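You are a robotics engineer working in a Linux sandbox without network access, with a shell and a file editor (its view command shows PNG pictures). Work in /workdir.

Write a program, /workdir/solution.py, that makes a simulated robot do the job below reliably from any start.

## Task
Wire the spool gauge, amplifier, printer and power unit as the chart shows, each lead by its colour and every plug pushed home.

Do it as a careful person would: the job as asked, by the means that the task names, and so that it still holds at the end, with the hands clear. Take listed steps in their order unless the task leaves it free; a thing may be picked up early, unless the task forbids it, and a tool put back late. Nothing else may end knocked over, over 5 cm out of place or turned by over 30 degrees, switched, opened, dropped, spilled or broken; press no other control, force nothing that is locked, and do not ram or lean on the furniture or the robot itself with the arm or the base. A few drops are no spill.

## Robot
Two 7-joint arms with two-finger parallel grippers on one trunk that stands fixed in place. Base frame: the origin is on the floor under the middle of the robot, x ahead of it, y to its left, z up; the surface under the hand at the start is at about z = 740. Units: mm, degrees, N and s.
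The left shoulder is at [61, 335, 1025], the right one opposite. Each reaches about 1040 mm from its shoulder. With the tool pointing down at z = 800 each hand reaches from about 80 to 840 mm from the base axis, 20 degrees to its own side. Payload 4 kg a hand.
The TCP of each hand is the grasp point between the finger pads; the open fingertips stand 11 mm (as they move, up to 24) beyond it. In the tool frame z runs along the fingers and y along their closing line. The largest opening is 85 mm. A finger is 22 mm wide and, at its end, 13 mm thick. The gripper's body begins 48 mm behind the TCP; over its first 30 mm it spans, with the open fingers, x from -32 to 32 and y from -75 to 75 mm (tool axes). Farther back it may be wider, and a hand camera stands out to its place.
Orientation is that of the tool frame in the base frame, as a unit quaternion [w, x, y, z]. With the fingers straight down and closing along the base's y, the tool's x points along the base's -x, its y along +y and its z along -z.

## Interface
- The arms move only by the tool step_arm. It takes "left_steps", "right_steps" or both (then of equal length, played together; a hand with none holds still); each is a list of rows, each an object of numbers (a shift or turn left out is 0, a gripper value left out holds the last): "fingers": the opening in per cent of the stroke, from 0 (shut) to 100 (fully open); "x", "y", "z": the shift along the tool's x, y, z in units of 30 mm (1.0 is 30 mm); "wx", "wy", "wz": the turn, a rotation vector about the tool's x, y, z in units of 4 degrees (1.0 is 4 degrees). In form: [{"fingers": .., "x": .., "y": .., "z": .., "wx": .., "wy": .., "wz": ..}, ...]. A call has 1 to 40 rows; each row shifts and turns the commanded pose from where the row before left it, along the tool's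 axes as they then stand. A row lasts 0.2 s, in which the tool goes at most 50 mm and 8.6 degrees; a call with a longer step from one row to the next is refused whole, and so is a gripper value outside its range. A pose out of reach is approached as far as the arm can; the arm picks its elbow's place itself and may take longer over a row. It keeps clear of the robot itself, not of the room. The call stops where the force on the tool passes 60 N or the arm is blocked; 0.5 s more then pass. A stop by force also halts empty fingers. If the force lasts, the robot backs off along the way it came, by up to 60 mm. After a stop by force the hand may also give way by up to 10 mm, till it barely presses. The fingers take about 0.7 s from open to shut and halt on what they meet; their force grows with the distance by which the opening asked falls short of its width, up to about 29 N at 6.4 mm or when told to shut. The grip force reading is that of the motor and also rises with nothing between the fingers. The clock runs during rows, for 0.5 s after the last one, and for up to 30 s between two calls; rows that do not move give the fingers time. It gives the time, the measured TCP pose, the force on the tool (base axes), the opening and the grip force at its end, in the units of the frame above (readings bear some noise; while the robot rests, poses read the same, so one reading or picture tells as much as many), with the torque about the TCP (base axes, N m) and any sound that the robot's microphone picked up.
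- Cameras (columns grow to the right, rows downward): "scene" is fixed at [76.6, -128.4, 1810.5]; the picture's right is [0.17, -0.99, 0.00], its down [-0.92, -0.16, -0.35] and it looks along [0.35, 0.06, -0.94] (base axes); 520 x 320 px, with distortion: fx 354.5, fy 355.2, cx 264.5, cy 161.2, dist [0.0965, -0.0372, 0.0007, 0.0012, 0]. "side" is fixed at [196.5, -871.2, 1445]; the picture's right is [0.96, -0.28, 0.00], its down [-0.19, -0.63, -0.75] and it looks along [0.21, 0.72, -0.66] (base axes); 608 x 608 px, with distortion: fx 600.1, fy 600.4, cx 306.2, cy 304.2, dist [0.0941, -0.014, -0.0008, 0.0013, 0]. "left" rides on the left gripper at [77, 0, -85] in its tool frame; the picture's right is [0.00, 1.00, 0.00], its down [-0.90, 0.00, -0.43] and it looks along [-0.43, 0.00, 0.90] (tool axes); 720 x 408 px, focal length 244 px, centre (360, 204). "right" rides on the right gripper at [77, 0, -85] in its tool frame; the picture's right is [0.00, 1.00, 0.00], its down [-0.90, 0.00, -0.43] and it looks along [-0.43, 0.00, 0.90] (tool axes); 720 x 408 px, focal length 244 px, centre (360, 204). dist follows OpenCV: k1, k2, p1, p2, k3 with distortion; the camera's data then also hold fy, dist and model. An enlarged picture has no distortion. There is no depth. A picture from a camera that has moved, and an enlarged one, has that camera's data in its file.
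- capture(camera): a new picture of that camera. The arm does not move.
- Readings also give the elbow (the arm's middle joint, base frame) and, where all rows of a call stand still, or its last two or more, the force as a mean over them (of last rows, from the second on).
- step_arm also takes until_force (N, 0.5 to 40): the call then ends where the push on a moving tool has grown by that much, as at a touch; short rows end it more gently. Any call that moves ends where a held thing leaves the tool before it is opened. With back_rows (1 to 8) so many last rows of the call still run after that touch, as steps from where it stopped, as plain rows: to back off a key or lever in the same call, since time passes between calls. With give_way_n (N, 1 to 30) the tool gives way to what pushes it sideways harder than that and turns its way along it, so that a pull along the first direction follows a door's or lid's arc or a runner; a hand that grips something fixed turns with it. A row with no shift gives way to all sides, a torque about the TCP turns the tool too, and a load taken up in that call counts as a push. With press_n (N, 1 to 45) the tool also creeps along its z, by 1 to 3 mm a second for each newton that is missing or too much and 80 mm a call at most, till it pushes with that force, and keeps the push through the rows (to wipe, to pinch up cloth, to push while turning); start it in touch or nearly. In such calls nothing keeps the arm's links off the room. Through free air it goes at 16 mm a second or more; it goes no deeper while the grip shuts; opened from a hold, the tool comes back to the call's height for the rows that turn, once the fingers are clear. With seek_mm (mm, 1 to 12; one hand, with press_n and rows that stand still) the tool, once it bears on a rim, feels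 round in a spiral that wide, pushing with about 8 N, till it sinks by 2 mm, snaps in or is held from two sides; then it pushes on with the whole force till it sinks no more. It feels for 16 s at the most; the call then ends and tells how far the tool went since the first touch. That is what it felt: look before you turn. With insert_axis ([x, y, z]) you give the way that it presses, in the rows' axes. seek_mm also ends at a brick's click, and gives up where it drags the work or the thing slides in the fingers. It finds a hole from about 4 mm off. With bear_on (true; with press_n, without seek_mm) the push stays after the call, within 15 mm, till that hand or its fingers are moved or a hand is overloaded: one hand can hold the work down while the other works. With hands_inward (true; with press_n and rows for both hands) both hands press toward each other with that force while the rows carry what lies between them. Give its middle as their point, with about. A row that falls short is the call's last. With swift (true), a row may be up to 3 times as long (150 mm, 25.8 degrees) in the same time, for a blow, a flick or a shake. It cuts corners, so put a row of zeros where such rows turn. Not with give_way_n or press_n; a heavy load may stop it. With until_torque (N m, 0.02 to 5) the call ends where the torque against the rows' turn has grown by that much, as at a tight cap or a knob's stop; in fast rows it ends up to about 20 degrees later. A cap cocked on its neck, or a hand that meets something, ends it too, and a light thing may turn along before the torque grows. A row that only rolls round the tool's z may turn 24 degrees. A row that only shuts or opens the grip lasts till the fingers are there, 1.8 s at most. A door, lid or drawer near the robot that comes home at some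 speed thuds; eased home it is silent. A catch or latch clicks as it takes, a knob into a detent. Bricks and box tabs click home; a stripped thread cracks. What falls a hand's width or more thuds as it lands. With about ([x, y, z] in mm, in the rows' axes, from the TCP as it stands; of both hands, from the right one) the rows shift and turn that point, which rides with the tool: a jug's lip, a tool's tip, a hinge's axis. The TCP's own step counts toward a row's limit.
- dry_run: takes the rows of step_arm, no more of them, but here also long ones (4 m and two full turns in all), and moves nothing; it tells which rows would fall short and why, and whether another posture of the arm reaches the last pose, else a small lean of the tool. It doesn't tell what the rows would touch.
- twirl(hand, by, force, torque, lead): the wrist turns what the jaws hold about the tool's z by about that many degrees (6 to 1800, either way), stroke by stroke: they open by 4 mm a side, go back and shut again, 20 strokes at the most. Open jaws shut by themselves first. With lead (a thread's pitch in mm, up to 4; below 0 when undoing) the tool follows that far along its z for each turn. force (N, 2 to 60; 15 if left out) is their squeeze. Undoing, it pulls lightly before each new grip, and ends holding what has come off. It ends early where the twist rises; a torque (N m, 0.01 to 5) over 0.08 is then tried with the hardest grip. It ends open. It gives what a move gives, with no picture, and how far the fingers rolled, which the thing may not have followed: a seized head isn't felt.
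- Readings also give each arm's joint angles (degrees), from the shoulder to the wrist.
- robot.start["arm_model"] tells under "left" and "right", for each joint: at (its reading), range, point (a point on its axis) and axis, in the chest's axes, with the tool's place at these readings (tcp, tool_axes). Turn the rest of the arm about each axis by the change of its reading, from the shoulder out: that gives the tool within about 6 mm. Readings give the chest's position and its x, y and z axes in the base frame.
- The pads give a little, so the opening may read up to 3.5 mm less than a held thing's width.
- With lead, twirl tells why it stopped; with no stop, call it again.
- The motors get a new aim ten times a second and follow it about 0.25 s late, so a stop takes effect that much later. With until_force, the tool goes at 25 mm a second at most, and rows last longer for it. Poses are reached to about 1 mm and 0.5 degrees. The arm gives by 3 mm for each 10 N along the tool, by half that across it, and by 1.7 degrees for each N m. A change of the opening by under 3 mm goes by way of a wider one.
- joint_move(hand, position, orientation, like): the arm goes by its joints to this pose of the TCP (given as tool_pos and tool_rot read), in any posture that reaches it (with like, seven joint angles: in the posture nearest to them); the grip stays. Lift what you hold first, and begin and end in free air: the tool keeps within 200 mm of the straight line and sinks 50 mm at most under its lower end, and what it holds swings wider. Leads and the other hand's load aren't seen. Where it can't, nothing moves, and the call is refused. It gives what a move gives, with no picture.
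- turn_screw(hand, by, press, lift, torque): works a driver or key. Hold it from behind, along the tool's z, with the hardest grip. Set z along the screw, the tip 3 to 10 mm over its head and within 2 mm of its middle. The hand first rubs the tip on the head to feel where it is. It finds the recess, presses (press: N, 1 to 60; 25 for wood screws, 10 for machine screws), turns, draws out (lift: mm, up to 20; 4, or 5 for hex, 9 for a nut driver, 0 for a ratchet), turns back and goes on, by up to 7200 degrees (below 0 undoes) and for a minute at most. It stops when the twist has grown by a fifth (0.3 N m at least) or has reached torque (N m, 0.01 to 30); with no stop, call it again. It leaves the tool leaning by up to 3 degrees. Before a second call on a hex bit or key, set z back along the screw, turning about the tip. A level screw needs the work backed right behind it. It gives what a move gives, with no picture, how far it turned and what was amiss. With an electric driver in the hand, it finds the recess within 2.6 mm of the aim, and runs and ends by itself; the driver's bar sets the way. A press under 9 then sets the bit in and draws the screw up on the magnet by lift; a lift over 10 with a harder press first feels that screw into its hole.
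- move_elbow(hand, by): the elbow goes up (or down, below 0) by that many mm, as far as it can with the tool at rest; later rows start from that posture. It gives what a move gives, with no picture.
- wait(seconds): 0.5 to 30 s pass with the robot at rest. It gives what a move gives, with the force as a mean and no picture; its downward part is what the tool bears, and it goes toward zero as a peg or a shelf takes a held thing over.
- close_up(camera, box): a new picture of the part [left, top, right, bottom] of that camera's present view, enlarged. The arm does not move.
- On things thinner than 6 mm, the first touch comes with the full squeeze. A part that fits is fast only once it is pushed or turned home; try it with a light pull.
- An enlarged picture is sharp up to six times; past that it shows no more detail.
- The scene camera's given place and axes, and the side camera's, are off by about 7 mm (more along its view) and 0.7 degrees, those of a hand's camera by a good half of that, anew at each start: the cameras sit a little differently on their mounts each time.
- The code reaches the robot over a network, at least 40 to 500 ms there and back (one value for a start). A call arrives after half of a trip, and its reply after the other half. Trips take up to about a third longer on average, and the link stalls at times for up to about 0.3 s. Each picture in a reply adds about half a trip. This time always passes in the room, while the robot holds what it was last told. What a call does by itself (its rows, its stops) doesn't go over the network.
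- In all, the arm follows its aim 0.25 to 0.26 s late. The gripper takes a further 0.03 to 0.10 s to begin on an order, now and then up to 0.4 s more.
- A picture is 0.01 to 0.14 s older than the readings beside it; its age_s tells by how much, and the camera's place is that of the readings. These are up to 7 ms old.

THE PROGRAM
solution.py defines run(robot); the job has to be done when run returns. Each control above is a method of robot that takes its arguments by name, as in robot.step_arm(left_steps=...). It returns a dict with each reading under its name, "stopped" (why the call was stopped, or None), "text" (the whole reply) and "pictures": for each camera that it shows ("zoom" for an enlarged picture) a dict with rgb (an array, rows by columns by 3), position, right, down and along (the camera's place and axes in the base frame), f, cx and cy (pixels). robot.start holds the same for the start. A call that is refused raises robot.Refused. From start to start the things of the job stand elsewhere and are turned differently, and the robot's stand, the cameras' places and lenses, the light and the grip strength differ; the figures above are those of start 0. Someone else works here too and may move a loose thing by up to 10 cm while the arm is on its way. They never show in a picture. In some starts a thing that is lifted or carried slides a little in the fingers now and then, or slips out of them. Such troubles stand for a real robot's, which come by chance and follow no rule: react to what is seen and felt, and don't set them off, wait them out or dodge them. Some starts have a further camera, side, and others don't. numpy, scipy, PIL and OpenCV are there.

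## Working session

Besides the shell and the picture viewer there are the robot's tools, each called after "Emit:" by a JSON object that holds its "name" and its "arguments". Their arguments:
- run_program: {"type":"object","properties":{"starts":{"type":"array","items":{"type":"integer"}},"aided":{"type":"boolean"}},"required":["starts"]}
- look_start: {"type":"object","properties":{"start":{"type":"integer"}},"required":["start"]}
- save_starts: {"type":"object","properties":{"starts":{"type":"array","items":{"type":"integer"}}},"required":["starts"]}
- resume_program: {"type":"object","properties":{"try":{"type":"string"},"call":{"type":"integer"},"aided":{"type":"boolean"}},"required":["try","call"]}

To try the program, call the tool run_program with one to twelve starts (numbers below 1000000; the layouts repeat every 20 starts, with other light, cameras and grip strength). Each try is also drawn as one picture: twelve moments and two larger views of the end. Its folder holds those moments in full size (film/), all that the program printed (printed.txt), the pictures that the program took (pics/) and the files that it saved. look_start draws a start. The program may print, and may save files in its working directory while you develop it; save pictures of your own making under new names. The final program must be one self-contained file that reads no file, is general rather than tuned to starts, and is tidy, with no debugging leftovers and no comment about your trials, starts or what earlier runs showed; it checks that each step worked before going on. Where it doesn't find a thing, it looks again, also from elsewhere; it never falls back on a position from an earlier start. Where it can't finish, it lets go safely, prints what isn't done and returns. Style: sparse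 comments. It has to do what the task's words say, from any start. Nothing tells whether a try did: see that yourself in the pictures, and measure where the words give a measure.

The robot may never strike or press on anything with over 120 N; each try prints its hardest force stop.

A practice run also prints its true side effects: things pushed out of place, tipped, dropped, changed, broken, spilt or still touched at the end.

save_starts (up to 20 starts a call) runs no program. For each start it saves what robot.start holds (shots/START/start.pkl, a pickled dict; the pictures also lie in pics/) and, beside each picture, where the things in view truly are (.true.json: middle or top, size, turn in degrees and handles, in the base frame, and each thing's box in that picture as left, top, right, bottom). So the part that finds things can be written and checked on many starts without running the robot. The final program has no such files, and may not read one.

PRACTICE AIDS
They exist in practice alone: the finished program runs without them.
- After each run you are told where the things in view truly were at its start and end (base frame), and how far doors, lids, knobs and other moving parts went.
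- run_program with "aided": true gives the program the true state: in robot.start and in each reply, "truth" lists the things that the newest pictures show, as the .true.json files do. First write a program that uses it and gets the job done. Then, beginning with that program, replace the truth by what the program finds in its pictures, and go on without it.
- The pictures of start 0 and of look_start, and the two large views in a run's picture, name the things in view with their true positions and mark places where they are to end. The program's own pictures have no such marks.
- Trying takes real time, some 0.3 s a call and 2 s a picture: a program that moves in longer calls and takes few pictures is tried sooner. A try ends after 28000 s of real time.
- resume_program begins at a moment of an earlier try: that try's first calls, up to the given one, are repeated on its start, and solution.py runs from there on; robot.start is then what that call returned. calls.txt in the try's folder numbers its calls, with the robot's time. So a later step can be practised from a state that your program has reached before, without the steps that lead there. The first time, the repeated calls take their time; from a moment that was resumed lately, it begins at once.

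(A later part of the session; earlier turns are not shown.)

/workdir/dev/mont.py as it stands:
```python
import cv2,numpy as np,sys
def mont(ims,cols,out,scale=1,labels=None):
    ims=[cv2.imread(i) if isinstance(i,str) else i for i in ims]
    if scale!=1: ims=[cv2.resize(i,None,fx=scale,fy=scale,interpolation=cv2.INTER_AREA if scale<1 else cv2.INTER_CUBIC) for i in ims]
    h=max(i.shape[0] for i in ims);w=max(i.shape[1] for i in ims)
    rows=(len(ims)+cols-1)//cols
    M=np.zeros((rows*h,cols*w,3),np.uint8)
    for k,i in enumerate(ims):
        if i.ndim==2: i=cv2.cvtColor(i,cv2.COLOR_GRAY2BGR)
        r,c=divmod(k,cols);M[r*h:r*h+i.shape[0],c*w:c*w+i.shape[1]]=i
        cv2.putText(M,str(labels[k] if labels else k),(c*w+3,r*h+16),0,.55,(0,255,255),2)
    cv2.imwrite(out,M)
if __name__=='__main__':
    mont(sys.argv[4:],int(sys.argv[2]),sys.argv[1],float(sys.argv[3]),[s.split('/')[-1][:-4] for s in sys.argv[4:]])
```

View /workdir/v/a.png

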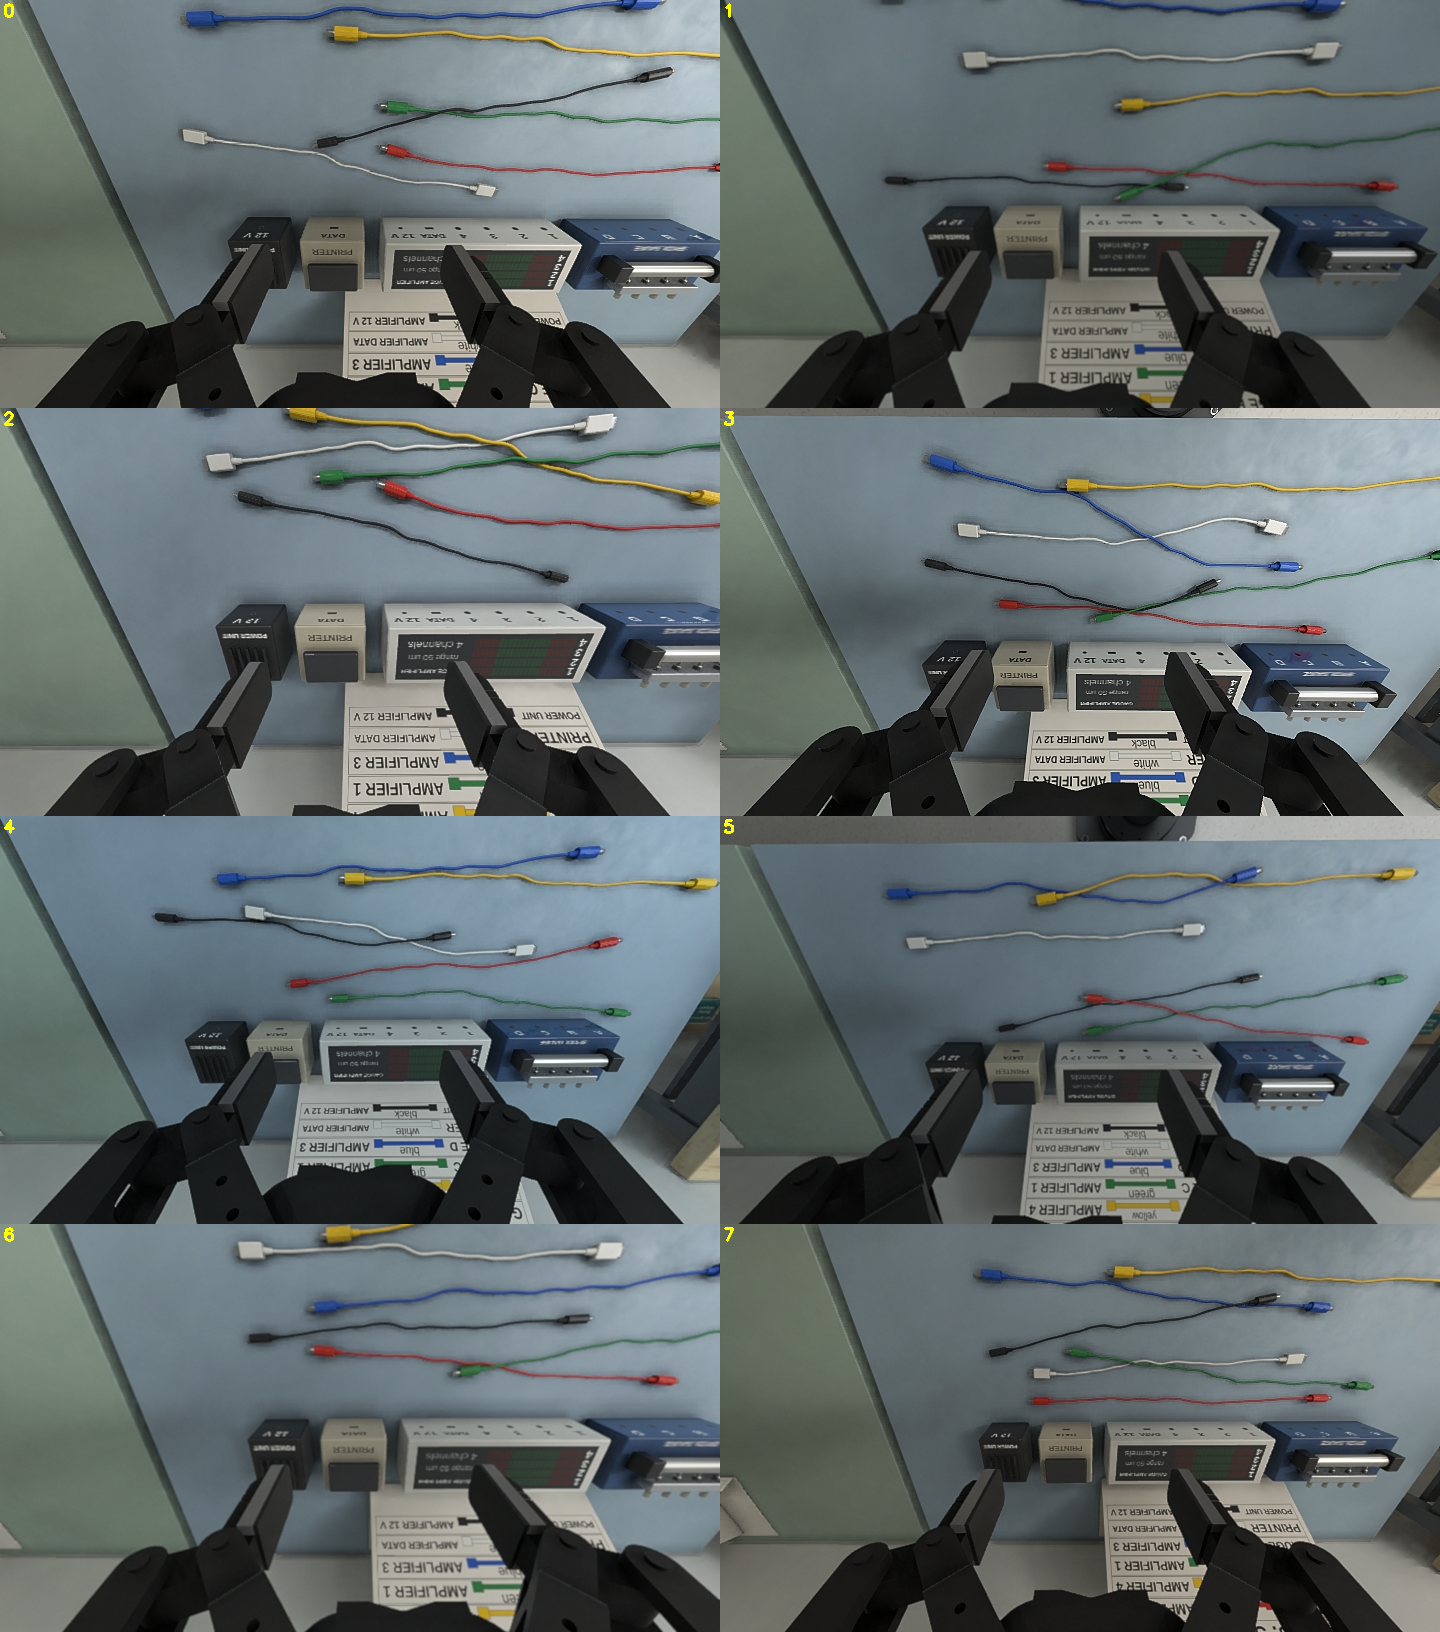

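```bash
cd /workdir; cat > dev/base.py <<'E'
import numpy as np, cv2, pickle, time
from scipy.spatial.transform import Rotation as Rot, Slerp

def unit(v):
    v=np.asarray(v,float); return v/np.linalg.norm(v)
def quat_R(q): return Rot.from_quat([q[1],q[2],q[3],q[0]]).as_matrix()
def R_quat(R):
    q=Rot.from_matrix(R).as_quat(); return [float(q[3]),float(q[0]),float(q[1]),float(q[2])]
def toolR(yaw,pitch=0.,roll=0.):
    # yaw: heading of the tool's -x ; pitch: fingers lean forward
    D=np.diag([-1.,1,-1])
    return Rot.from_euler('ZYX',[yaw,-pitch,roll],degrees=True).as_matrix()@D

class Arm:
    def __init__(s,robot,side):
        s.r=robot;s.side=side;s.last=robot.start;s.sync()
    def sync(s):
        s.p=np.array(s.last[s.side+'_tool_pos'],float);s.R=quat_R(s.last[s.side+'_tool_rot'])
    @property
    def pos(s): return np.array(s.last[s.side+'_tool_pos'],float)
    @property
    def rot(s): return quat_R(s.last[s.side+'_tool_rot'])
    def rows(s,p,R=None,v=40,w=7.,fingers=None):
        R=s.R if R is None else R
        p=np.asarray(p,float)
        rv=Rot.from_matrix(s.R.T@R).as_rotvec()
        n=int(max(1,np.ceil(np.linalg.norm(p-s.p)/v),np.ceil(np.degrees(np.linalg.norm(rv))/w)))
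        d=(p-s.p)/n;out=[];Rc=s.R
        dR=Rot.from_rotvec(rv/n).as_matrix()
        for i in range(n):
            l=Rc.T@d/30;a=np.degrees(rv/n)/4
            row=dict(x=float(l[0]),y=float(l[1]),z=float(l[2]),wx=float(a[0]),wy=float(a[1]),wz=float(a[2]))
            if fingers is not None: row['fingers']=float(fingers)
            out.append(row);Rc=Rc@dR
        s.p=p;s.R=R
        return out
    def go(s,p,R=None,v=40,w=7.,fingers=None,**kw):
        rows=s.rows(p,R,v,w,fingers)
        for i in range(0,len(rows),40):
            s.last=s.r.step_arm(**{s.side+'_steps':rows[i:i+40]},**kw)
        return s.last
E
cat dev/base.py > solution.py; cat >> solution.py <<'E'
def run(robot):
    S={}
    def zoom(name,cam,box):
        r=robot.close_up(camera=cam,box=box); S[name]=r['pictures']['zoom']; print(name,r['t'],S[name]['rgb'].shape,{k:v for k,v in S[name].items() if k!='rgb'})
    L=Arm(robot,'left');R=Arm(robot,'right')
    r=L.go([440,400,1090]);print(r['text'],list(r['pictures']))
    r=R.go([480,-100,900],toolR(0,30));print(r['text'],list(r['pictures']))
    S['a']=robot.capture(camera='right')['pictures']['right']
    zoom('a1','right',[240,60,480,200])
    r=R.go([520,-160,800],toolR(0,40));print(r['text'],list(r['pictures']))
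    S['b']=robot.capture(camera='right')['pictures']['right']
    zoom('b1','right',[240,100,480,240])
    zoom('b2','right',[300,120,420,188])
    r=R.go([520,-350,800],toolR(0,40));print(r['text'],list(r['pictures']))
    S['c']=robot.capture(camera='right')['pictures']['right']
    zoom('c1','right',[240,100,480,240])
    r=R.go([470,-236,800],toolR(0,0));print(r['text'],list(r['pictures']))
    S['d']=robot.capture(camera='right')['pictures']['right']
    zoom('d1','right',[300,120,420,240])
    r=R.go([452,-336,800],toolR(0,0),fingers=30);print(r['text'],list(r['pictures']))
    S['e']=robot.capture(camera='right')['pictures']['right']
    zoom('e1','right',[300,120,420,240])
    r=R.go([450,-542,800],toolR(0,0));print(r['text'],list(r['pictures']))
    S['f']=robot.capture(camera='right')['pictures']['right']
    zoom('f1','right',[300,120,420,240])
    r=L.go([520,130,800],toolR(0,40));print(r['text'],list(r['pictures']))
    S['g']=robot.capture(camera='left')['pictures']['left']
    zoom('g1','left',[240,100,480,240])
    pickle.dump(S,open('S.pkl','wb'))
E
```

```text
(no output)
```

Emit:
{"name": "run_program", "arguments": {"starts": [0], "aided": true}}

```text
start 0: the program crashed; ended at 5 s after 4 calls; force stops 0; side effects: none; picture: runs/002_start0/film.png
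truly, at the start (base frame, mm): red lead middle [497.0, 36.0, 743.0]; red plug middle [491.0, 310.0, 747.0], turned 2.0 degrees; red plug middle [470.0, -236.0, 747.0], turned 165.0 degrees; yellow lead middle [326.0, -37.0, 743.0]; yellow plug middle [339.0, 237.0, 747.0], turned -2.0 degrees; yellow plug middle [318.0, -312.0, 747.0], turned 178.0 degrees; green lead middle [416.0, 35.0, 743.0]; green plug middle [417.0, 309.0, 747.0], turned -1.0 degrees; green plug middle [405.0, -240.0, 747.0], turned 176.0 degrees; blue lead middle [295.0, -218.0, 743.0]; blue plug middle [280.0, 56.0, 747.0], turned 2.0 degrees; blue plug middle [304.0, -493.0, 747.0], turned -178.0 degrees; white lead middle [493.0, -313.0, 743.0]; white plug middle [534.0, -84.0, 746.0], turned -9.0 degrees; white plug middle [450.0, -542.0, 746.0], turned 170.0 degrees; black lead middle [407.0, -114.0, 744.0]
truly, at the end (base frame, mm): red lead middle [497.0, 36.0, 743.0]; red plug middle [491.0, 310.0, 747.0], turned 2.0 degrees; red plug middle [470.0, -236.0, 747.0], turned 165.0 degrees; yellow lead middle [326.0, -37.0, 743.0]; yellow plug middle [339.0, 237.0, 747.0], turned -2.0 degrees; yellow plug middle [318.0, -312.0, 747.0], turned 178.0 degrees; green lead middle [416.0, 35.0, 743.0]; green plug middle [417.0, 309.0, 747.0], turned -1.0 degrees; green plug middle [405.0, -240.0, 747.0], turned 176.0 degrees; blue lead middle [295.0, -218.0, 743.0]; blue plug middle [280.0, 56.0, 747.0], turned 2.0 degrees; blue plug middle [304.0, -493.0, 747.0], turned -178.0 degrees; white lead middle [493.0, -313.0, 743.0]; white plug middle [534.0, -84.0, 746.0], turned -9.0 degrees; white plug middle [450.0, -542.0, 746.0], turned 170.0 degrees; black lead middle [407.0, -114.0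, 744.0]
t: 2.6
left_tool_pos: [440.1, 400.8, 1088.2]
left_tool_rot: [0.001, 0.0, 1.0, -0.002]
left_contact_force: [-0.5, -0.2, -1.1]
left_ft_torque: [-0.02, 0.0, -0.02]
left_width: 85.5
left_finger_force: 0.0
left_joint angles: [-52.4, 17.6, -56.6, 86.0, 14.6, 84.2, 175.6]
left_elbow: [128.1, 433.4, 1426.0]
right_tool_pos: [455.4, -296.4, 1039.7]
right_tool_rot: [0.0, 0.0, 1.0, 0.001]
right_contact_force: [0.2, 0.0, 0.1]
right_ft_torque: [0.0, -0.02, -0.03]
right_width: 85.2
right_finger_force: 0.1
right_joint angles: [-44.9, 37.6, -86.7, 91.2, 37.6, 86.9, 136.8]
right_elbow: [230.1, -515.4, 1359.1]
left joints allow a turn about the tool's z of: [40.0, -360.0]
chest position: [0.1, 0.2, 1024.8]
chest axes: [[1.0, 0.0, 0.0], [0.0, 1.0, 0.0], [0.0, 0.0, 1.0]] []
t: 4.7
left_tool_pos: [440.0, 400.6, 1088.0]
left_tool_rot: [0.0, 0.0, 1.0, 0.0]
left_contact_force: [-0.2, -0.6, -0.7]
left_ft_torque: [-0.01, 0.0, 0.03]
left_width: 85.5
left_finger_force: 0.0
left_joint angles: [-52.1, 17.6, -56.3, 86.0, 14.7, 84.3, 175.5]
left_elbow: [128.8, 431.7, 1424.7]
right_tool_pos: [479.9, -100.6, 900.4]
right_tool_rot: [0.258, 0.0, 0.966, -0.001]
right_contact_force: [-0.3, 0.5, -0.4]
right_ft_torque: [-0.04, -0.05, 0.03]
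right_width: 85.2
right_finger_force: 0.1
right_joint angles: [6.2, 30.2, -47.3, 118.7, 75.2, 44.1, 74.9]
right_elbow: [268.4, -314.9, 1390.9]
right joints allow a turn about the tool's z of: [360.0, -100.0]
chest position: [0.1, 0.2, 1024.8]
chest axes: [[1.0, 0.0, 0.0], [0.0, 1.0, 0.0], [0.0, 0.0, 1.0]] []
Traceback (most recent call last):
  File "solution.py", line 50, in run
    zoom('a1','right',[240,60,480,200])
    ~~~~^^^^^^^^^^^^^^^^^^^^^^^^^^^^^^^
  File "solution.py", line 45, in zoom
    r=robot.close_up(camera=cam,box=box); S[name]=r['pictures']['zoom']; print(name,r['t'],S[name]['rgb'].shape,{k:v for k,v in S[name].items() if k!='rgb'})
                                                                                    ~^^^^^
KeyError: 't'
```

```bash
cd /workdir; sed -i "s/print(name,r\['t'\],/print(name,list(r),/; s/print(r\['text'\],list(r\['pictures'\]))/print(r['t'],r['right_tool_pos'],r['right_tool_rot'],r['right_joint angles'],r['right_elbow'],r['stopped'])/" solution.py; ls runs/002_start0 runs/002_start0/*/; cat runs/002_start0/calls.txt
```

```text
runs/002_start0:
calls.txt
film
film.png
pics
printed.txt
solution.py

runs/002_start0/film/:
00_0s.png
01_0s.png
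02_0s.png
03_0s.png
04_0s.png
05_0s.png
06_5s.png
07_5s.png
08_5s.png
09_5s.png
10_5s.png
11_5s.png

runs/002_start0/pics/:
000_left.json
000_left.png
000_right.json
000_right.png
000_scene.json
000_scene.png
000_side.json
000_side.png
003_right.json
003_right.png
004_zoom.json
004_zoom.png
1 2.6 s step_arm
2 4.7 s step_arm
3 4.7 s capture
4 4.8 s close_up
```

Emit:
{"name": "run_program", "arguments": {"starts": [0], "aided": true}}

```text
start 0: the program ran to its end; ended at 22 s after 23 calls; force stops 0; side effects: none; picture: runs/003_start0/film.png
truly, at the start (base frame, mm): red lead middle [497.0, 36.0, 743.0]; red plug middle [491.0, 310.0, 747.0], turned 2.0 degrees; red plug middle [470.0, -236.0, 747.0], turned 165.0 degrees; yellow lead middle [326.0, -37.0, 743.0]; yellow plug middle [339.0, 237.0, 747.0], turned -2.0 degrees; yellow plug middle [318.0, -312.0, 747.0], turned 178.0 degrees; green lead middle [416.0, 35.0, 743.0]; green plug middle [417.0, 309.0, 747.0], turned -1.0 degrees; green plug middle [405.0, -240.0, 747.0], turned 176.0 degrees; blue lead middle [295.0, -218.0, 743.0]; blue plug middle [280.0, 56.0, 747.0], turned 2.0 degrees; blue plug middle [304.0, -493.0, 747.0], turned -178.0 degrees; white lead middle [493.0, -313.0, 743.0]; white plug middle [534.0, -84.0, 746.0], turned -9.0 degrees; white plug middle [450.0, -542.0, 746.0], turned 170.0 degrees; black lead middle [407.0, -114.0, 744.0]
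truly, at the end (base frame, mm): red lead middle [497.0, 36.0, 743.0]; red plug middle [491.0, 310.0, 747.0], turned 2.0 degrees; red plug middle [470.0, -236.0, 747.0], turned 165.0 degrees; yellow lead middle [326.0, -37.0, 743.0]; yellow plug middle [339.0, 237.0, 747.0], turned -2.0 degrees; yellow plug middle [318.0, -312.0, 747.0], turned 178.0 degrees; green lead middle [416.0, 35.0, 743.0]; green plug middle [417.0, 309.0, 747.0], turned -1.0 degrees; green plug middle [405.0, -240.0, 747.0], turned 176.0 degrees; blue lead middle [295.0, -218.0, 743.0]; blue plug middle [280.0, 56.0, 747.0], turned 2.0 degrees; blue plug middle [304.0, -493.0, 747.0], turned -178.0 degrees; white lead middle [493.0, -313.0, 743.0]; white plug middle [534.0, -84.0, 746.0], turned -9.0 degrees; white plug middle [450.0, -542.0, 746.0], turned 170.0 degrees; black lead middle [407.0, -114.0, 744.0]
63, -0.0045,  0.9092]), 'along': array([ 0.9092, -0.0011, -0.4164]), 'f': 1463.1, 'cx': 360.0, 'cy': 504.0, 'age_s': 0.076}
9.1 [520.6, -350.8, 800.3] [0.341, 0.002, 0.94, 0.001] [-30.6, 45.8, -35.7, 140.4, 156.4, 44.5, 36.3] [314.8, -487.9, 1318.6] None
c1 ['stopped', 'text', '2.91 times; it has an f, cx and cy of its own', 'truth', 'pictures'] (408, 720, 3) {'position': array([ 406.2, -351. ,  816.6]), 'right': array([0.0023, 1.    , 0.0034]), 'down': array([ 0.4168, -0.004 ,  0.909 ]), 'along': array([ 9.090e-01, -7.000e-04, -4.168e-01]), 'f': 710.7, 'cx': 360.0, 'cy': 303.1, 'age_s': 0.101}
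12.8 [472.6, -236.5, 800.6] [0.001, 0.0, 1.0, 0.001] [41.7, 41.3, 43.4, 111.0, 139.2, -44.2, 25.5] [273.2, -149.8, 1338.1] None
d1 ['stopped', 'text', '3.40 times; it has an f, cx and cy of its own', 'truth', 'pictures'] (408, 720, 3) {'position': array([ 394.5, -236.9,  885.6]), 'right': array([1.0e-04, 1.0e+00, 2.2e-03]), 'down': array([ 0.9016, -0.0011,  0.4325]), 'along': array([ 0.4325,  0.002 , -0.9016]), 'f': 829.1, 'cx': 360.0, 'cy': 285.6, 'age_s': 0.096}
14.3 [453.1, -335.0, 802.0] [0.002, -0.001, 1.0, 0.003] [28.3, 38.1, 42.3, 116.7, 139.7, -40.4, 40.2] [294.1, -211.3, 1353.1] None
e1 ['stopped', 'text', '3.40 times; it has an f, cx and cy of its own', 'truth', 'pictures'] (408, 720, 3) {'position': array([ 374.9, -335.6,  886.7]), 'right': array([-7.0e-04,  1.0e+00,  2.4e-03]), 'down': array([ 9.012e-01, -4.000e-04,  4.334e-01]), 'along': array([ 0.4334,  0.0024, -0.9012]), 'f': 829.1, 'cx': 360.0, 'cy': 285.6, 'age_s': 0.085}
16.5 [447.4, -541.3, 800.7] [0.001, -0.001, 1.0, 0.001] [-2.2, 41.9, 40.5, 107.3, 142.0, -45.2, 63.5] [343.3, -346.2, 1335.9] None
f1 ['stopped', 'text', '3.40 times; it has an f, cx and cy of its own', 'truth', 'pictures'] (408, 720, 3) {'position': array([ 369.3, -541.9,  885.6]), 'right': array([-0.001 ,  1.    ,  0.0014]), 'down': array([9.015e-01, 4.000e-04, 4.328e-01]), 'along': array([ 0.4328,  0.0017, -0.9015]), 'f': 829.1, 'cx': 360.0, 'cy': 285.6, 'age_s': 0.092}
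21.4 [447.5, -541.3, 800.7] [0.002, -0.001, 1.0, 0.0] [-2.1, 41.9, 40.5, 107.3, 142.0, -45.0, 63.5] [345.3, -347.2, 1335.7] None
g1 ['stopped', 'text', '2.91 times; it has an f, cx and cy of its own', 'truth', 'pictures'] (408, 720, 3) {'position': array([407.2, 129.7, 815.4]), 'right': array([-4.4e-03,  1.0e+00, -2.0e-04]), 'down': array([0.4163, 0.002 , 0.9092]), 'along': array([ 0.9092,  0.0039, -0.4163]), 'f': 710.7, 'cx': 360.0, 'cy': 303.1, 'age_s': 0.089}
```

```bash
cd /workdir; ls runs/003_start0 runs/003_start0/pics; cut -c1-200 runs/003_start0/printed.txt; cd runs/003_start0/pics;  python3 /workdir/dev/mont.py /workdir/v/a.png 2 1 $(ls *.png | grep -v ^000 | head -8);python3 /workdir/dev/mont.py /workdir/v/b.png 2 1 $(ls *.png | grep -v ^000 | tail -n +9)
```

```text
runs/003_start0:
S.pkl
calls.txt
film
film.png
pics
printed.txt
solution.py

runs/003_start0/pics:
000_left.json
000_left.png
000_right.json
000_right.png
000_scene.json
000_scene.png
000_side.json
000_side.png
003_right.json
003_right.png
004_zoom.json
004_zoom.png
007_right.json
007_right.png
008_zoom.json
008_zoom.png
009_zoom.json
009_zoom.png
011_right.json
011_right.png
012_zoom.json
012_zoom.png
015_right.json
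015_right.png
016_zoom.json
016_zoom.png
018_right.json
018_right.png
019_zoom.json
019_zoom.png
021_right.json
021_right.png
022_zoom.json
022_zoom.png
025_left.json
025_left.png
026_zoom.json
026_zoom.png
2.5 [455.4, -296.5, 1039.7] [0.0, 0.0, 1.0, 0.001] [-44.9, 37.6, -86.7, 91.2, 37.6, 87.0, 136.8] [230.1, -515.4, 1359.1] None
4.6 [480.2, -99.9, 900.2] [0.258, 0.001, 0.966, 0.001] [6.0, 30.4, -47.8, 118.7, 75.5, 44.3, 74.6] [269.4, -315.9, 1389.9] None
a1 ['stopped', 'text', '2.91 times; it has an f, cx and cy of its own', 'truth', 'pictures'] (408, 720, 3) {'position': array([ 370.1, -100.4,  935.8]), 'right': array([9.e-04, 1.e+00, 1.e-04]), 'down
6.4 [520.3, -159.8, 801.2] [0.341, 0.002, 0.94, 0.002] [5.1, 47.5, -38.7, 131.4, 124.3, 53.9, 34.3] [364.0, -309.4, 1314.8] None
b1 ['stopped', 'text', '2.91 times; it has an f, cx and cy of its own', 'truth', 'pictures'] (408, 720, 3) {'position': array([ 406.3, -159.9,  817.2]), 'right': array([0.0027, 1.    , 0.0038]), 'down
b2 ['stopped', 'text', '6.00 times; it has an f, cx and cy of its own', 'truth', 'pictures'] (408, 720, 3) {'position': array([ 406.3, -159.9,  817.2]), 'right': array([0.0028, 1.    , 0.0037]), 'down
9.1 [520.6, -350.8, 800.3] [0.341, 0.002, 0.94, 0.001] [-30.6, 45.8, -35.7, 140.4, 156.4, 44.5, 36.3] [314.8, -487.9, 1318.6] None
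c1 ['stopped', 'text', '2.91 times; it has an f, cx and cy of its own', 'truth', 'pictures'] (408, 720, 3) {'position': array([ 406.2, -351. ,  816.6]), 'right': array([0.0023, 1.    , 0.0034]), 'down
12.8 [472.6, -236.5, 800.6] [0.001, 0.0, 1.0, 0.001] [41.7, 41.3, 43.4, 111.0, 139.2, -44.2, 25.5] [273.2, -149.8, 1338.1] None
d1 ['stopped', 'text', '3.40 times; it has an f, cx and cy of its own', 'truth', 'pictures'] (408, 720, 3) {'position': array([ 394.5, -236.9,  885.6]), 'right': array([1.0e-04, 1.0e+00, 2.2e-03]), 'd
14.3 [453.1, -335.0, 802.0] [0.002, -0.001, 1.0, 0.003] [28.3, 38.1, 42.3, 116.7, 139.7, -40.4, 40.2] [294.1, -211.3, 1353.1] None
e1 ['stopped', 'text', '3.40 times; it has an f, cx and cy of its own', 'truth', 'pictures'] (408, 720, 3) {'position': array([ 374.9, -335.6,  886.7]), 'right': array([-7.0e-04,  1.0e+00,  2.4e-03]),
16.5 [447.4, -541.3, 800.7] [0.001, -0.001, 1.0, 0.001] [-2.2, 41.9, 40.5, 107.3, 142.0, -45.2, 63.5] [343.3, -346.2, 1335.9] None
f1 ['stopped', 'text', '3.40 times; it has an f, cx and cy of its own', 'truth', 'pictures'] (408, 720, 3) {'position': array([ 369.3, -541.9,  885.6]), 'right': array([-0.001 ,  1.    ,  0.0014]), 'd
21.4 [447.5, -541.3, 800.7] [0.002, -0.001, 1.0, 0.0] [-2.1, 41.9, 40.5, 107.3, 142.0, -45.0, 63.5] [345.3, -347.2, 1335.7] None
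g1 ['stopped', 'text', '2.91 times; it has an f, cx and cy of its own', 'truth', 'pictures'] (408, 720, 3) {'position': array([407.2, 129.7, 815.4]), 'right': array([-4.4e-03,  1.0e+00, -2.0e-04]), 'd
```

View /workdir/v/a.png

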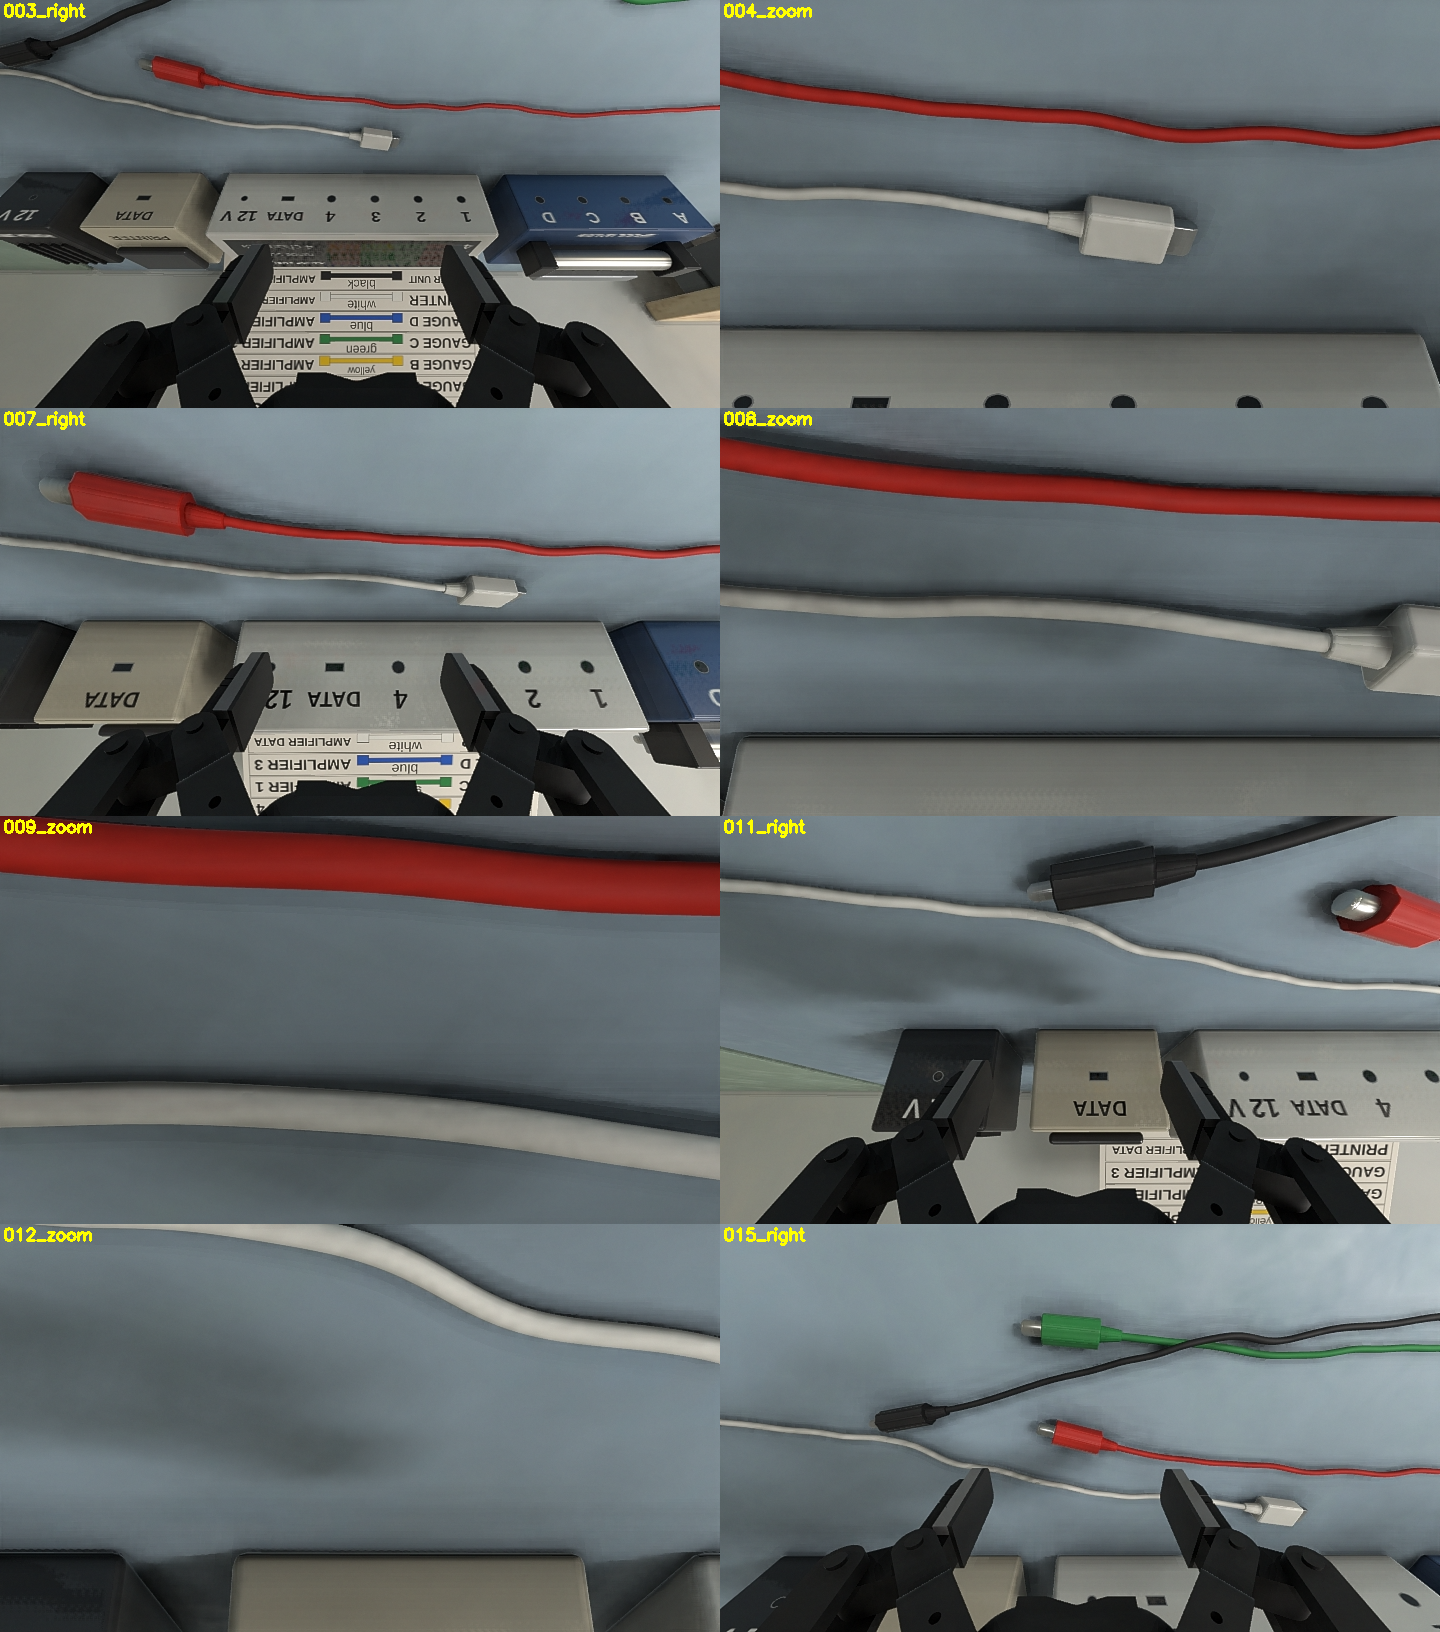

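View /workdir/v/b.png

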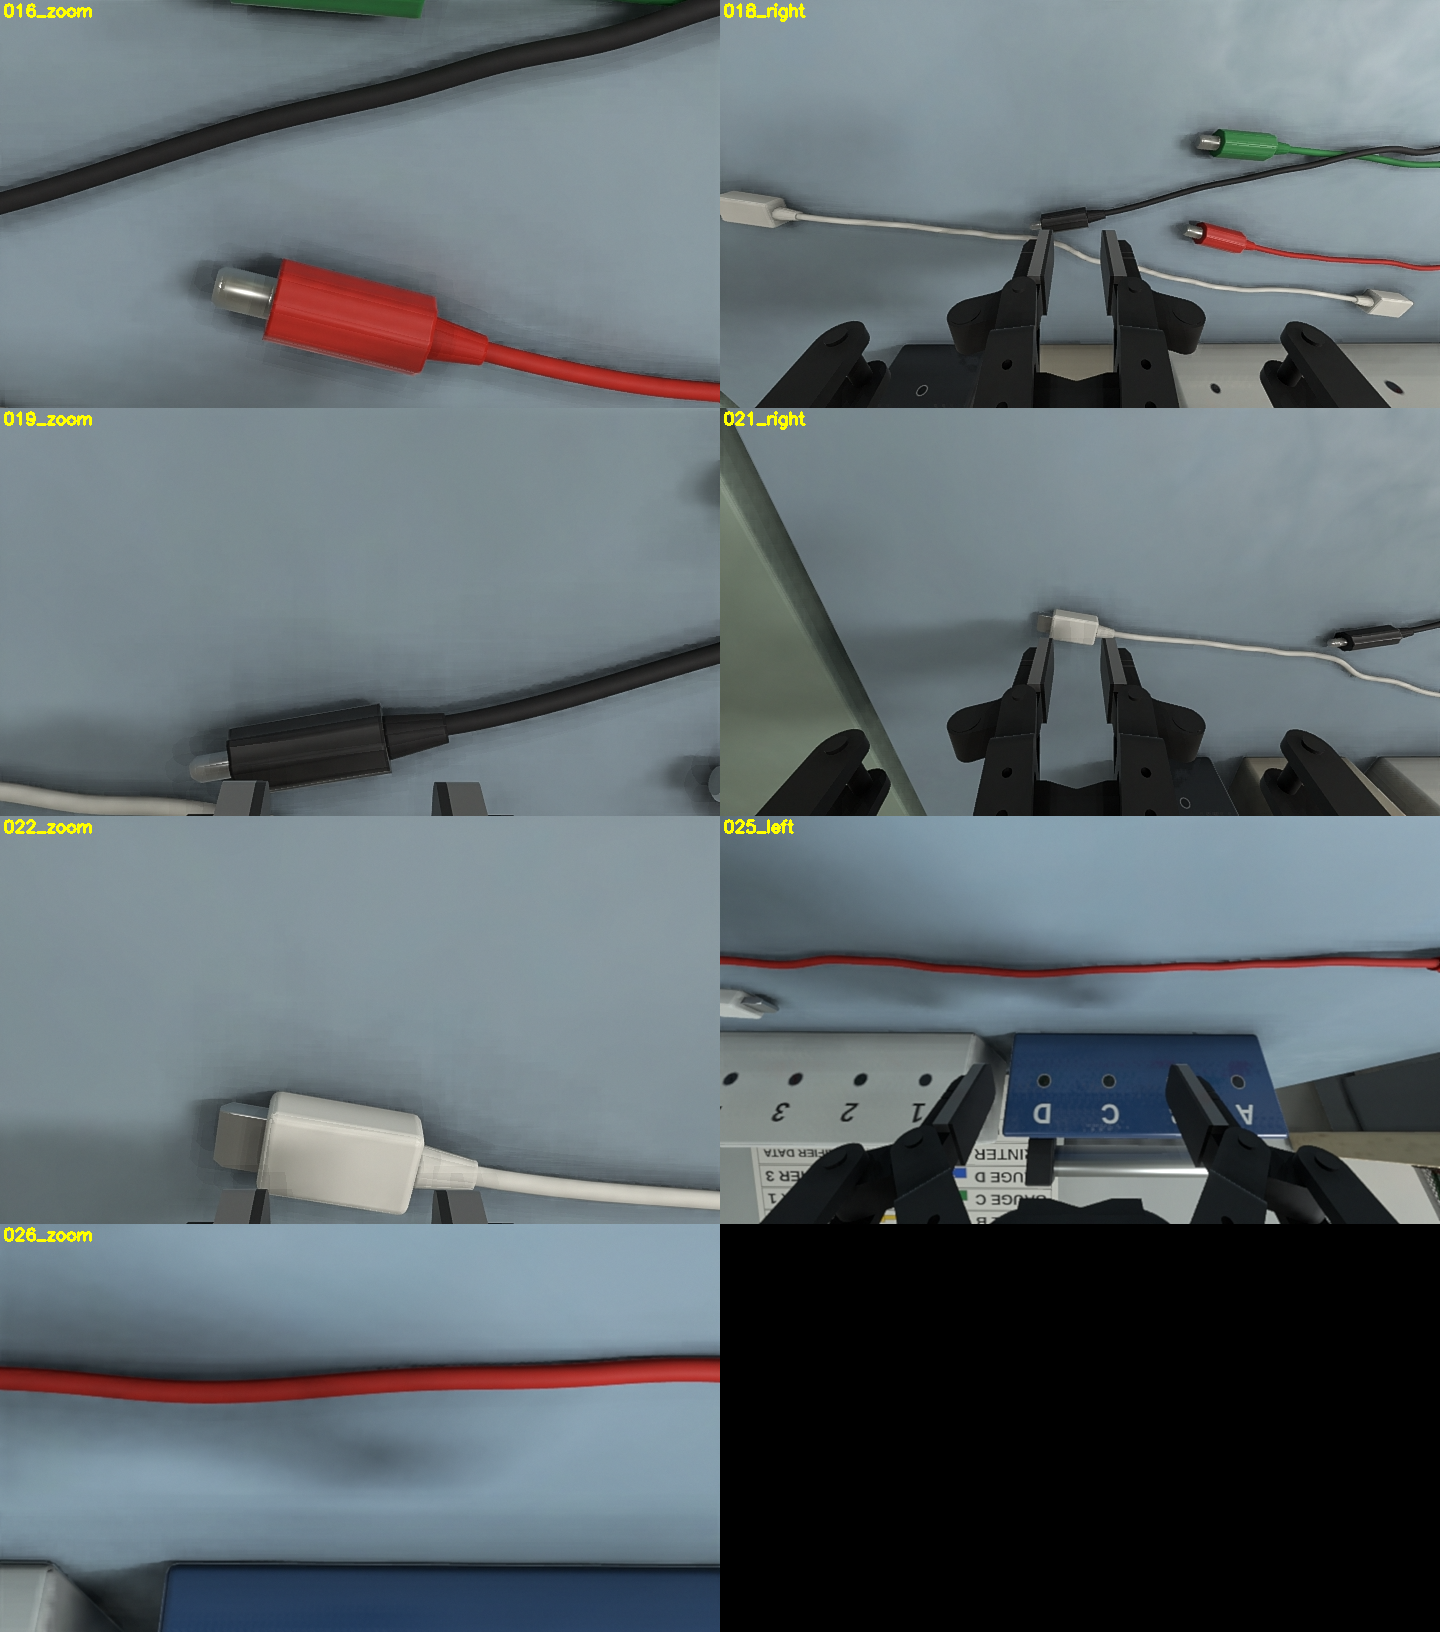

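```bash
cd /workdir; cat >> dev/base.py <<'E'

def ray(c,uv):
    uv=np.asarray(uv,float)
    x=(uv[...,0]-c['cx'])/c['f'];y=(uv[...,1]-c['cy'])/c['f']
    d=x[...,None]*np.asarray(c['right'])+y[...,None]*np.asarray(c['down'])+np.asarray(c['along'])
    return d/np.linalg.norm(d,axis=-1,keepdims=True)
def onz(c,uv,z):
    d=ray(c,uv);p=np.asarray(c['position']);return p+d*((z-p[2])/d[...,2])[...,None]
def onx(c,uv,x):
    d=ray(c,uv);p=np.asarray(c['position']);return p+d*((x-p[0])/d[...,0])[...,None]
def proj(c,P):
    d=np.asarray(P,float)-c['position'];z=d@np.asarray(c['along'])
    return np.stack([c['cx']+c['f']*(d@np.asarray(c['right']))/z,c['cy']+c['f']*(d@np.asarray(c['down']))/z],-1)
def tri(obs):
    A=np.zeros((3,3));b=np.zeros(3)
    for c,uv in obs:
        d=ray(c,uv);M=np.eye(3)-np.outer(d,d);A+=M;b+=M@c['position']
    return np.linalg.solve(A,b)
E
cat > dev/m1.py <<'E'
import sys;sys.path.insert(0,'dev')
from base import *
np.set_printoptions(precision=1,suppress=True)
S=pickle.load(open('runs/003_start0/S.pkl','rb'))
a,b,c,g=S['a'],S['b'],S['c'],S['g']
print('4',tri([(a,(331,198.5)),(b,(398,259))]),tri([(c,(650,260)),(b,(398,259))]))
print('2',tri([(a,(418,199)),(b,(524.5,258))]))
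print('1',tri([(a,(461,199)),(b,(587,258))]))
print('DATA',tri([(a,(288,198)),(b,(334,259)),(c,(587,260))]))
print('12',tri([(a,(244,198)),(c,(524,260))]))
print('prn',tri([(a,(143,197)),(b,(122,259)),(c,(378,260))]))
print('pwr',tri([(a,(32,197)),(c,(218,260))]))
print('D',tri([(a,(539,199)),(b,(701,258))]))
for n,uv in [('amp bl',(224,175)),('amp br',(478,175)),('g bl',(505,175)),('g br',(663,175)),('p',(117,173)),('p',(198,173)),('w',(17,173)),('w',(87,173))]:
    print(n,onz(a,uv,740))
for uv in [(210,231),(497,232),(461,199),(331,198)]: print(onx(a,uv,596))
d=S['d1']
print(onz(d,[(214,287),(272,298),(432,335),(487,350),(282,260),(264,340)],747.5))
d=S['e1']
print(onz(d,[(191,363),(230,352),(386,330),(448,319),(381,297),(390,364)],746))
d=S['f1']
print(onz(d,[(216,320),(265,322),(420,345),(478,358)],746),onz(d,[(275,283),(262,372),(418,304),(405,395)],752))
E
python3 dev/m1.py
```

```text
4 [ 587.5 -132.1  779.2] [ 592.4 -131.3  778.5]
2 [590.5 -36.  778. ]
1 [591.   11.8 778. ]
DATA [ 590.  -180.2  778.2]
12 [ 588.7 -228.7  778.5]
prn [ 586.7 -337.6  778.5]
pwr [ 582.1 -453.5  780.3]
D [591.2  98.3 778.2]
amp bl [ 593.1 -264.7  740. ]
amp br [593.6  42.4 740. ]
g bl [593.6  75.1 740. ]
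g br [593.9 266.3 740. ]
p [ 589.3 -391.   740. ]
p [ 589.5 -294.1  740. ]
w [ 589.2 -510.6  740. ]
w [ 589.3 -426.9  740. ]
[ 596.  -257.1  814.8]
[596.   42.3 816.2]
[596.   14.8 773.9]
[ 596.  -133.4  772.4]
[[ 461.  -263.6  747.5]
 [ 463.3 -253.   747.5]
 [ 471.2 -222.9  747.5]
 [ 474.5 -212.2  747.5]
 [ 455.6 -250.8  747.5]
 [ 472.2 -254.9  747.5]]
[[ 459.5 -368.5  746. ]
 [ 457.  -360.7  746. ]
 [ 452.1 -330.2  746. ]
 [ 449.7 -318.3  746. ]
 [ 445.  -331.2  746. ]
 [ 459.7 -329.3  746. ]]
[[ 443.6 -569.1  746. ]
 [ 444.  -559.8  746. ]
 [ 449.1 -530.   746. ]
 [ 452.  -518.6  746. ]] [[ 432.9 -556.8  752. ]
 [ 451.5 -560.1  752. ]
 [ 437.1 -531.2  752. ]
 [ 456.6 -533.   752. ]]
```

```bash
cd /workdir; cat dev/base.py > solution.py; cat >> solution.py <<'E'
np.set_printoptions(precision=1,suppress=True)
def run(robot):
    S={}
    def zoom(name,cam,box):
        r=robot.close_up(camera=cam,box=box); S[name]=r['pictures']['zoom']; S[name]['truth']=r.get('truth'); print(name,[(t['name'],t['centre'],t.get('yaw'),t.get('tilt')) for t in r.get('truth',[])])
    L=Arm(robot,'left');R=Arm(robot,'right')
    def rep(n,r,s='left'):
        print(n,r['t'],r[s+'_tool_pos'],'F',r[s+'_contact_force'],'T',r[s+'_ft_torque'],'w',r[s+'_width'],r[s+'_finger_force'],r[s+'_joint angles'],r['stopped'],[l for l in r['text'].split('\n') if not l.startswith(('left_','right_','t:','chest'))])
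    P=np.array([491,310,747.4]);tilt=15
    Rg=toolR(92,tilt);off=np.array([0,0,15.5])
    rep('above',L.go(P-Rg@off+[0,0,50],Rg,fingers=35))
    rep('still',robot.step_arm(left_steps=[{}]*3))
    zoom('a','left',[240,130,480,310])
    rep('down',L.go(P-Rg@off+[0,0,6],Rg,v=10))
    rep('touch',L.go(P-Rg@off-[0,0,6],Rg,v=1,until_force=4))
    L.sync()
    rep('up',L.go(L.p+[0,0,1.5]))
    zoom('b','left',[300,200,420,310])
    rep('shut',robot.step_arm(left_steps=[{'fingers':0}]))
    zoom('c','left',[300,200,420,310])
    off=L.rot.T@(P-L.pos);print('off',off)
    rep('lift',L.go(L.p+[0,0,50],v=15))
    zoom('d','left',[300,200,420,310])
    Ri=toolR(0,tilt);Sk=np.array([591,242.3,778.2])
    rep('pre',L.go(Sk-[26+30,0,0]-Ri@off,Ri,v=20))
    rep('still',robot.step_arm(left_steps=[{}]*3))
    zoom('e','left',[300,200,420,310])
    S['f']=robot.capture(camera='left')['pictures']['left']
    print(robot.dry_run(left_steps=[{'wz':-25},{'wz':50},{'y':-20}]))
    rep('pre',L.go(Sk-[26+6,0,0]-Ri@off,Ri,v=10))
    zoom('g','left',[300,200,420,310])
    ax=Ri.T@[1,0,0]
    rep('push',robot.step_arm(left_steps=[{}]*5,press_n=15,seek_mm=5,insert_axis=[float(a) for a in ax]))
    zoom('h','left',[300,200,420,310])
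    rep('open',robot.step_arm(left_steps=[{'fingers':32}]))
    L.sync()
    rep('back',L.go(L.p+[-10,0,50],v=15))
    zoom('i','left',[240,130,480,310])
    pickle.dump(S,open('S.pkl','wb'))
E
```

```text
(no output)
```

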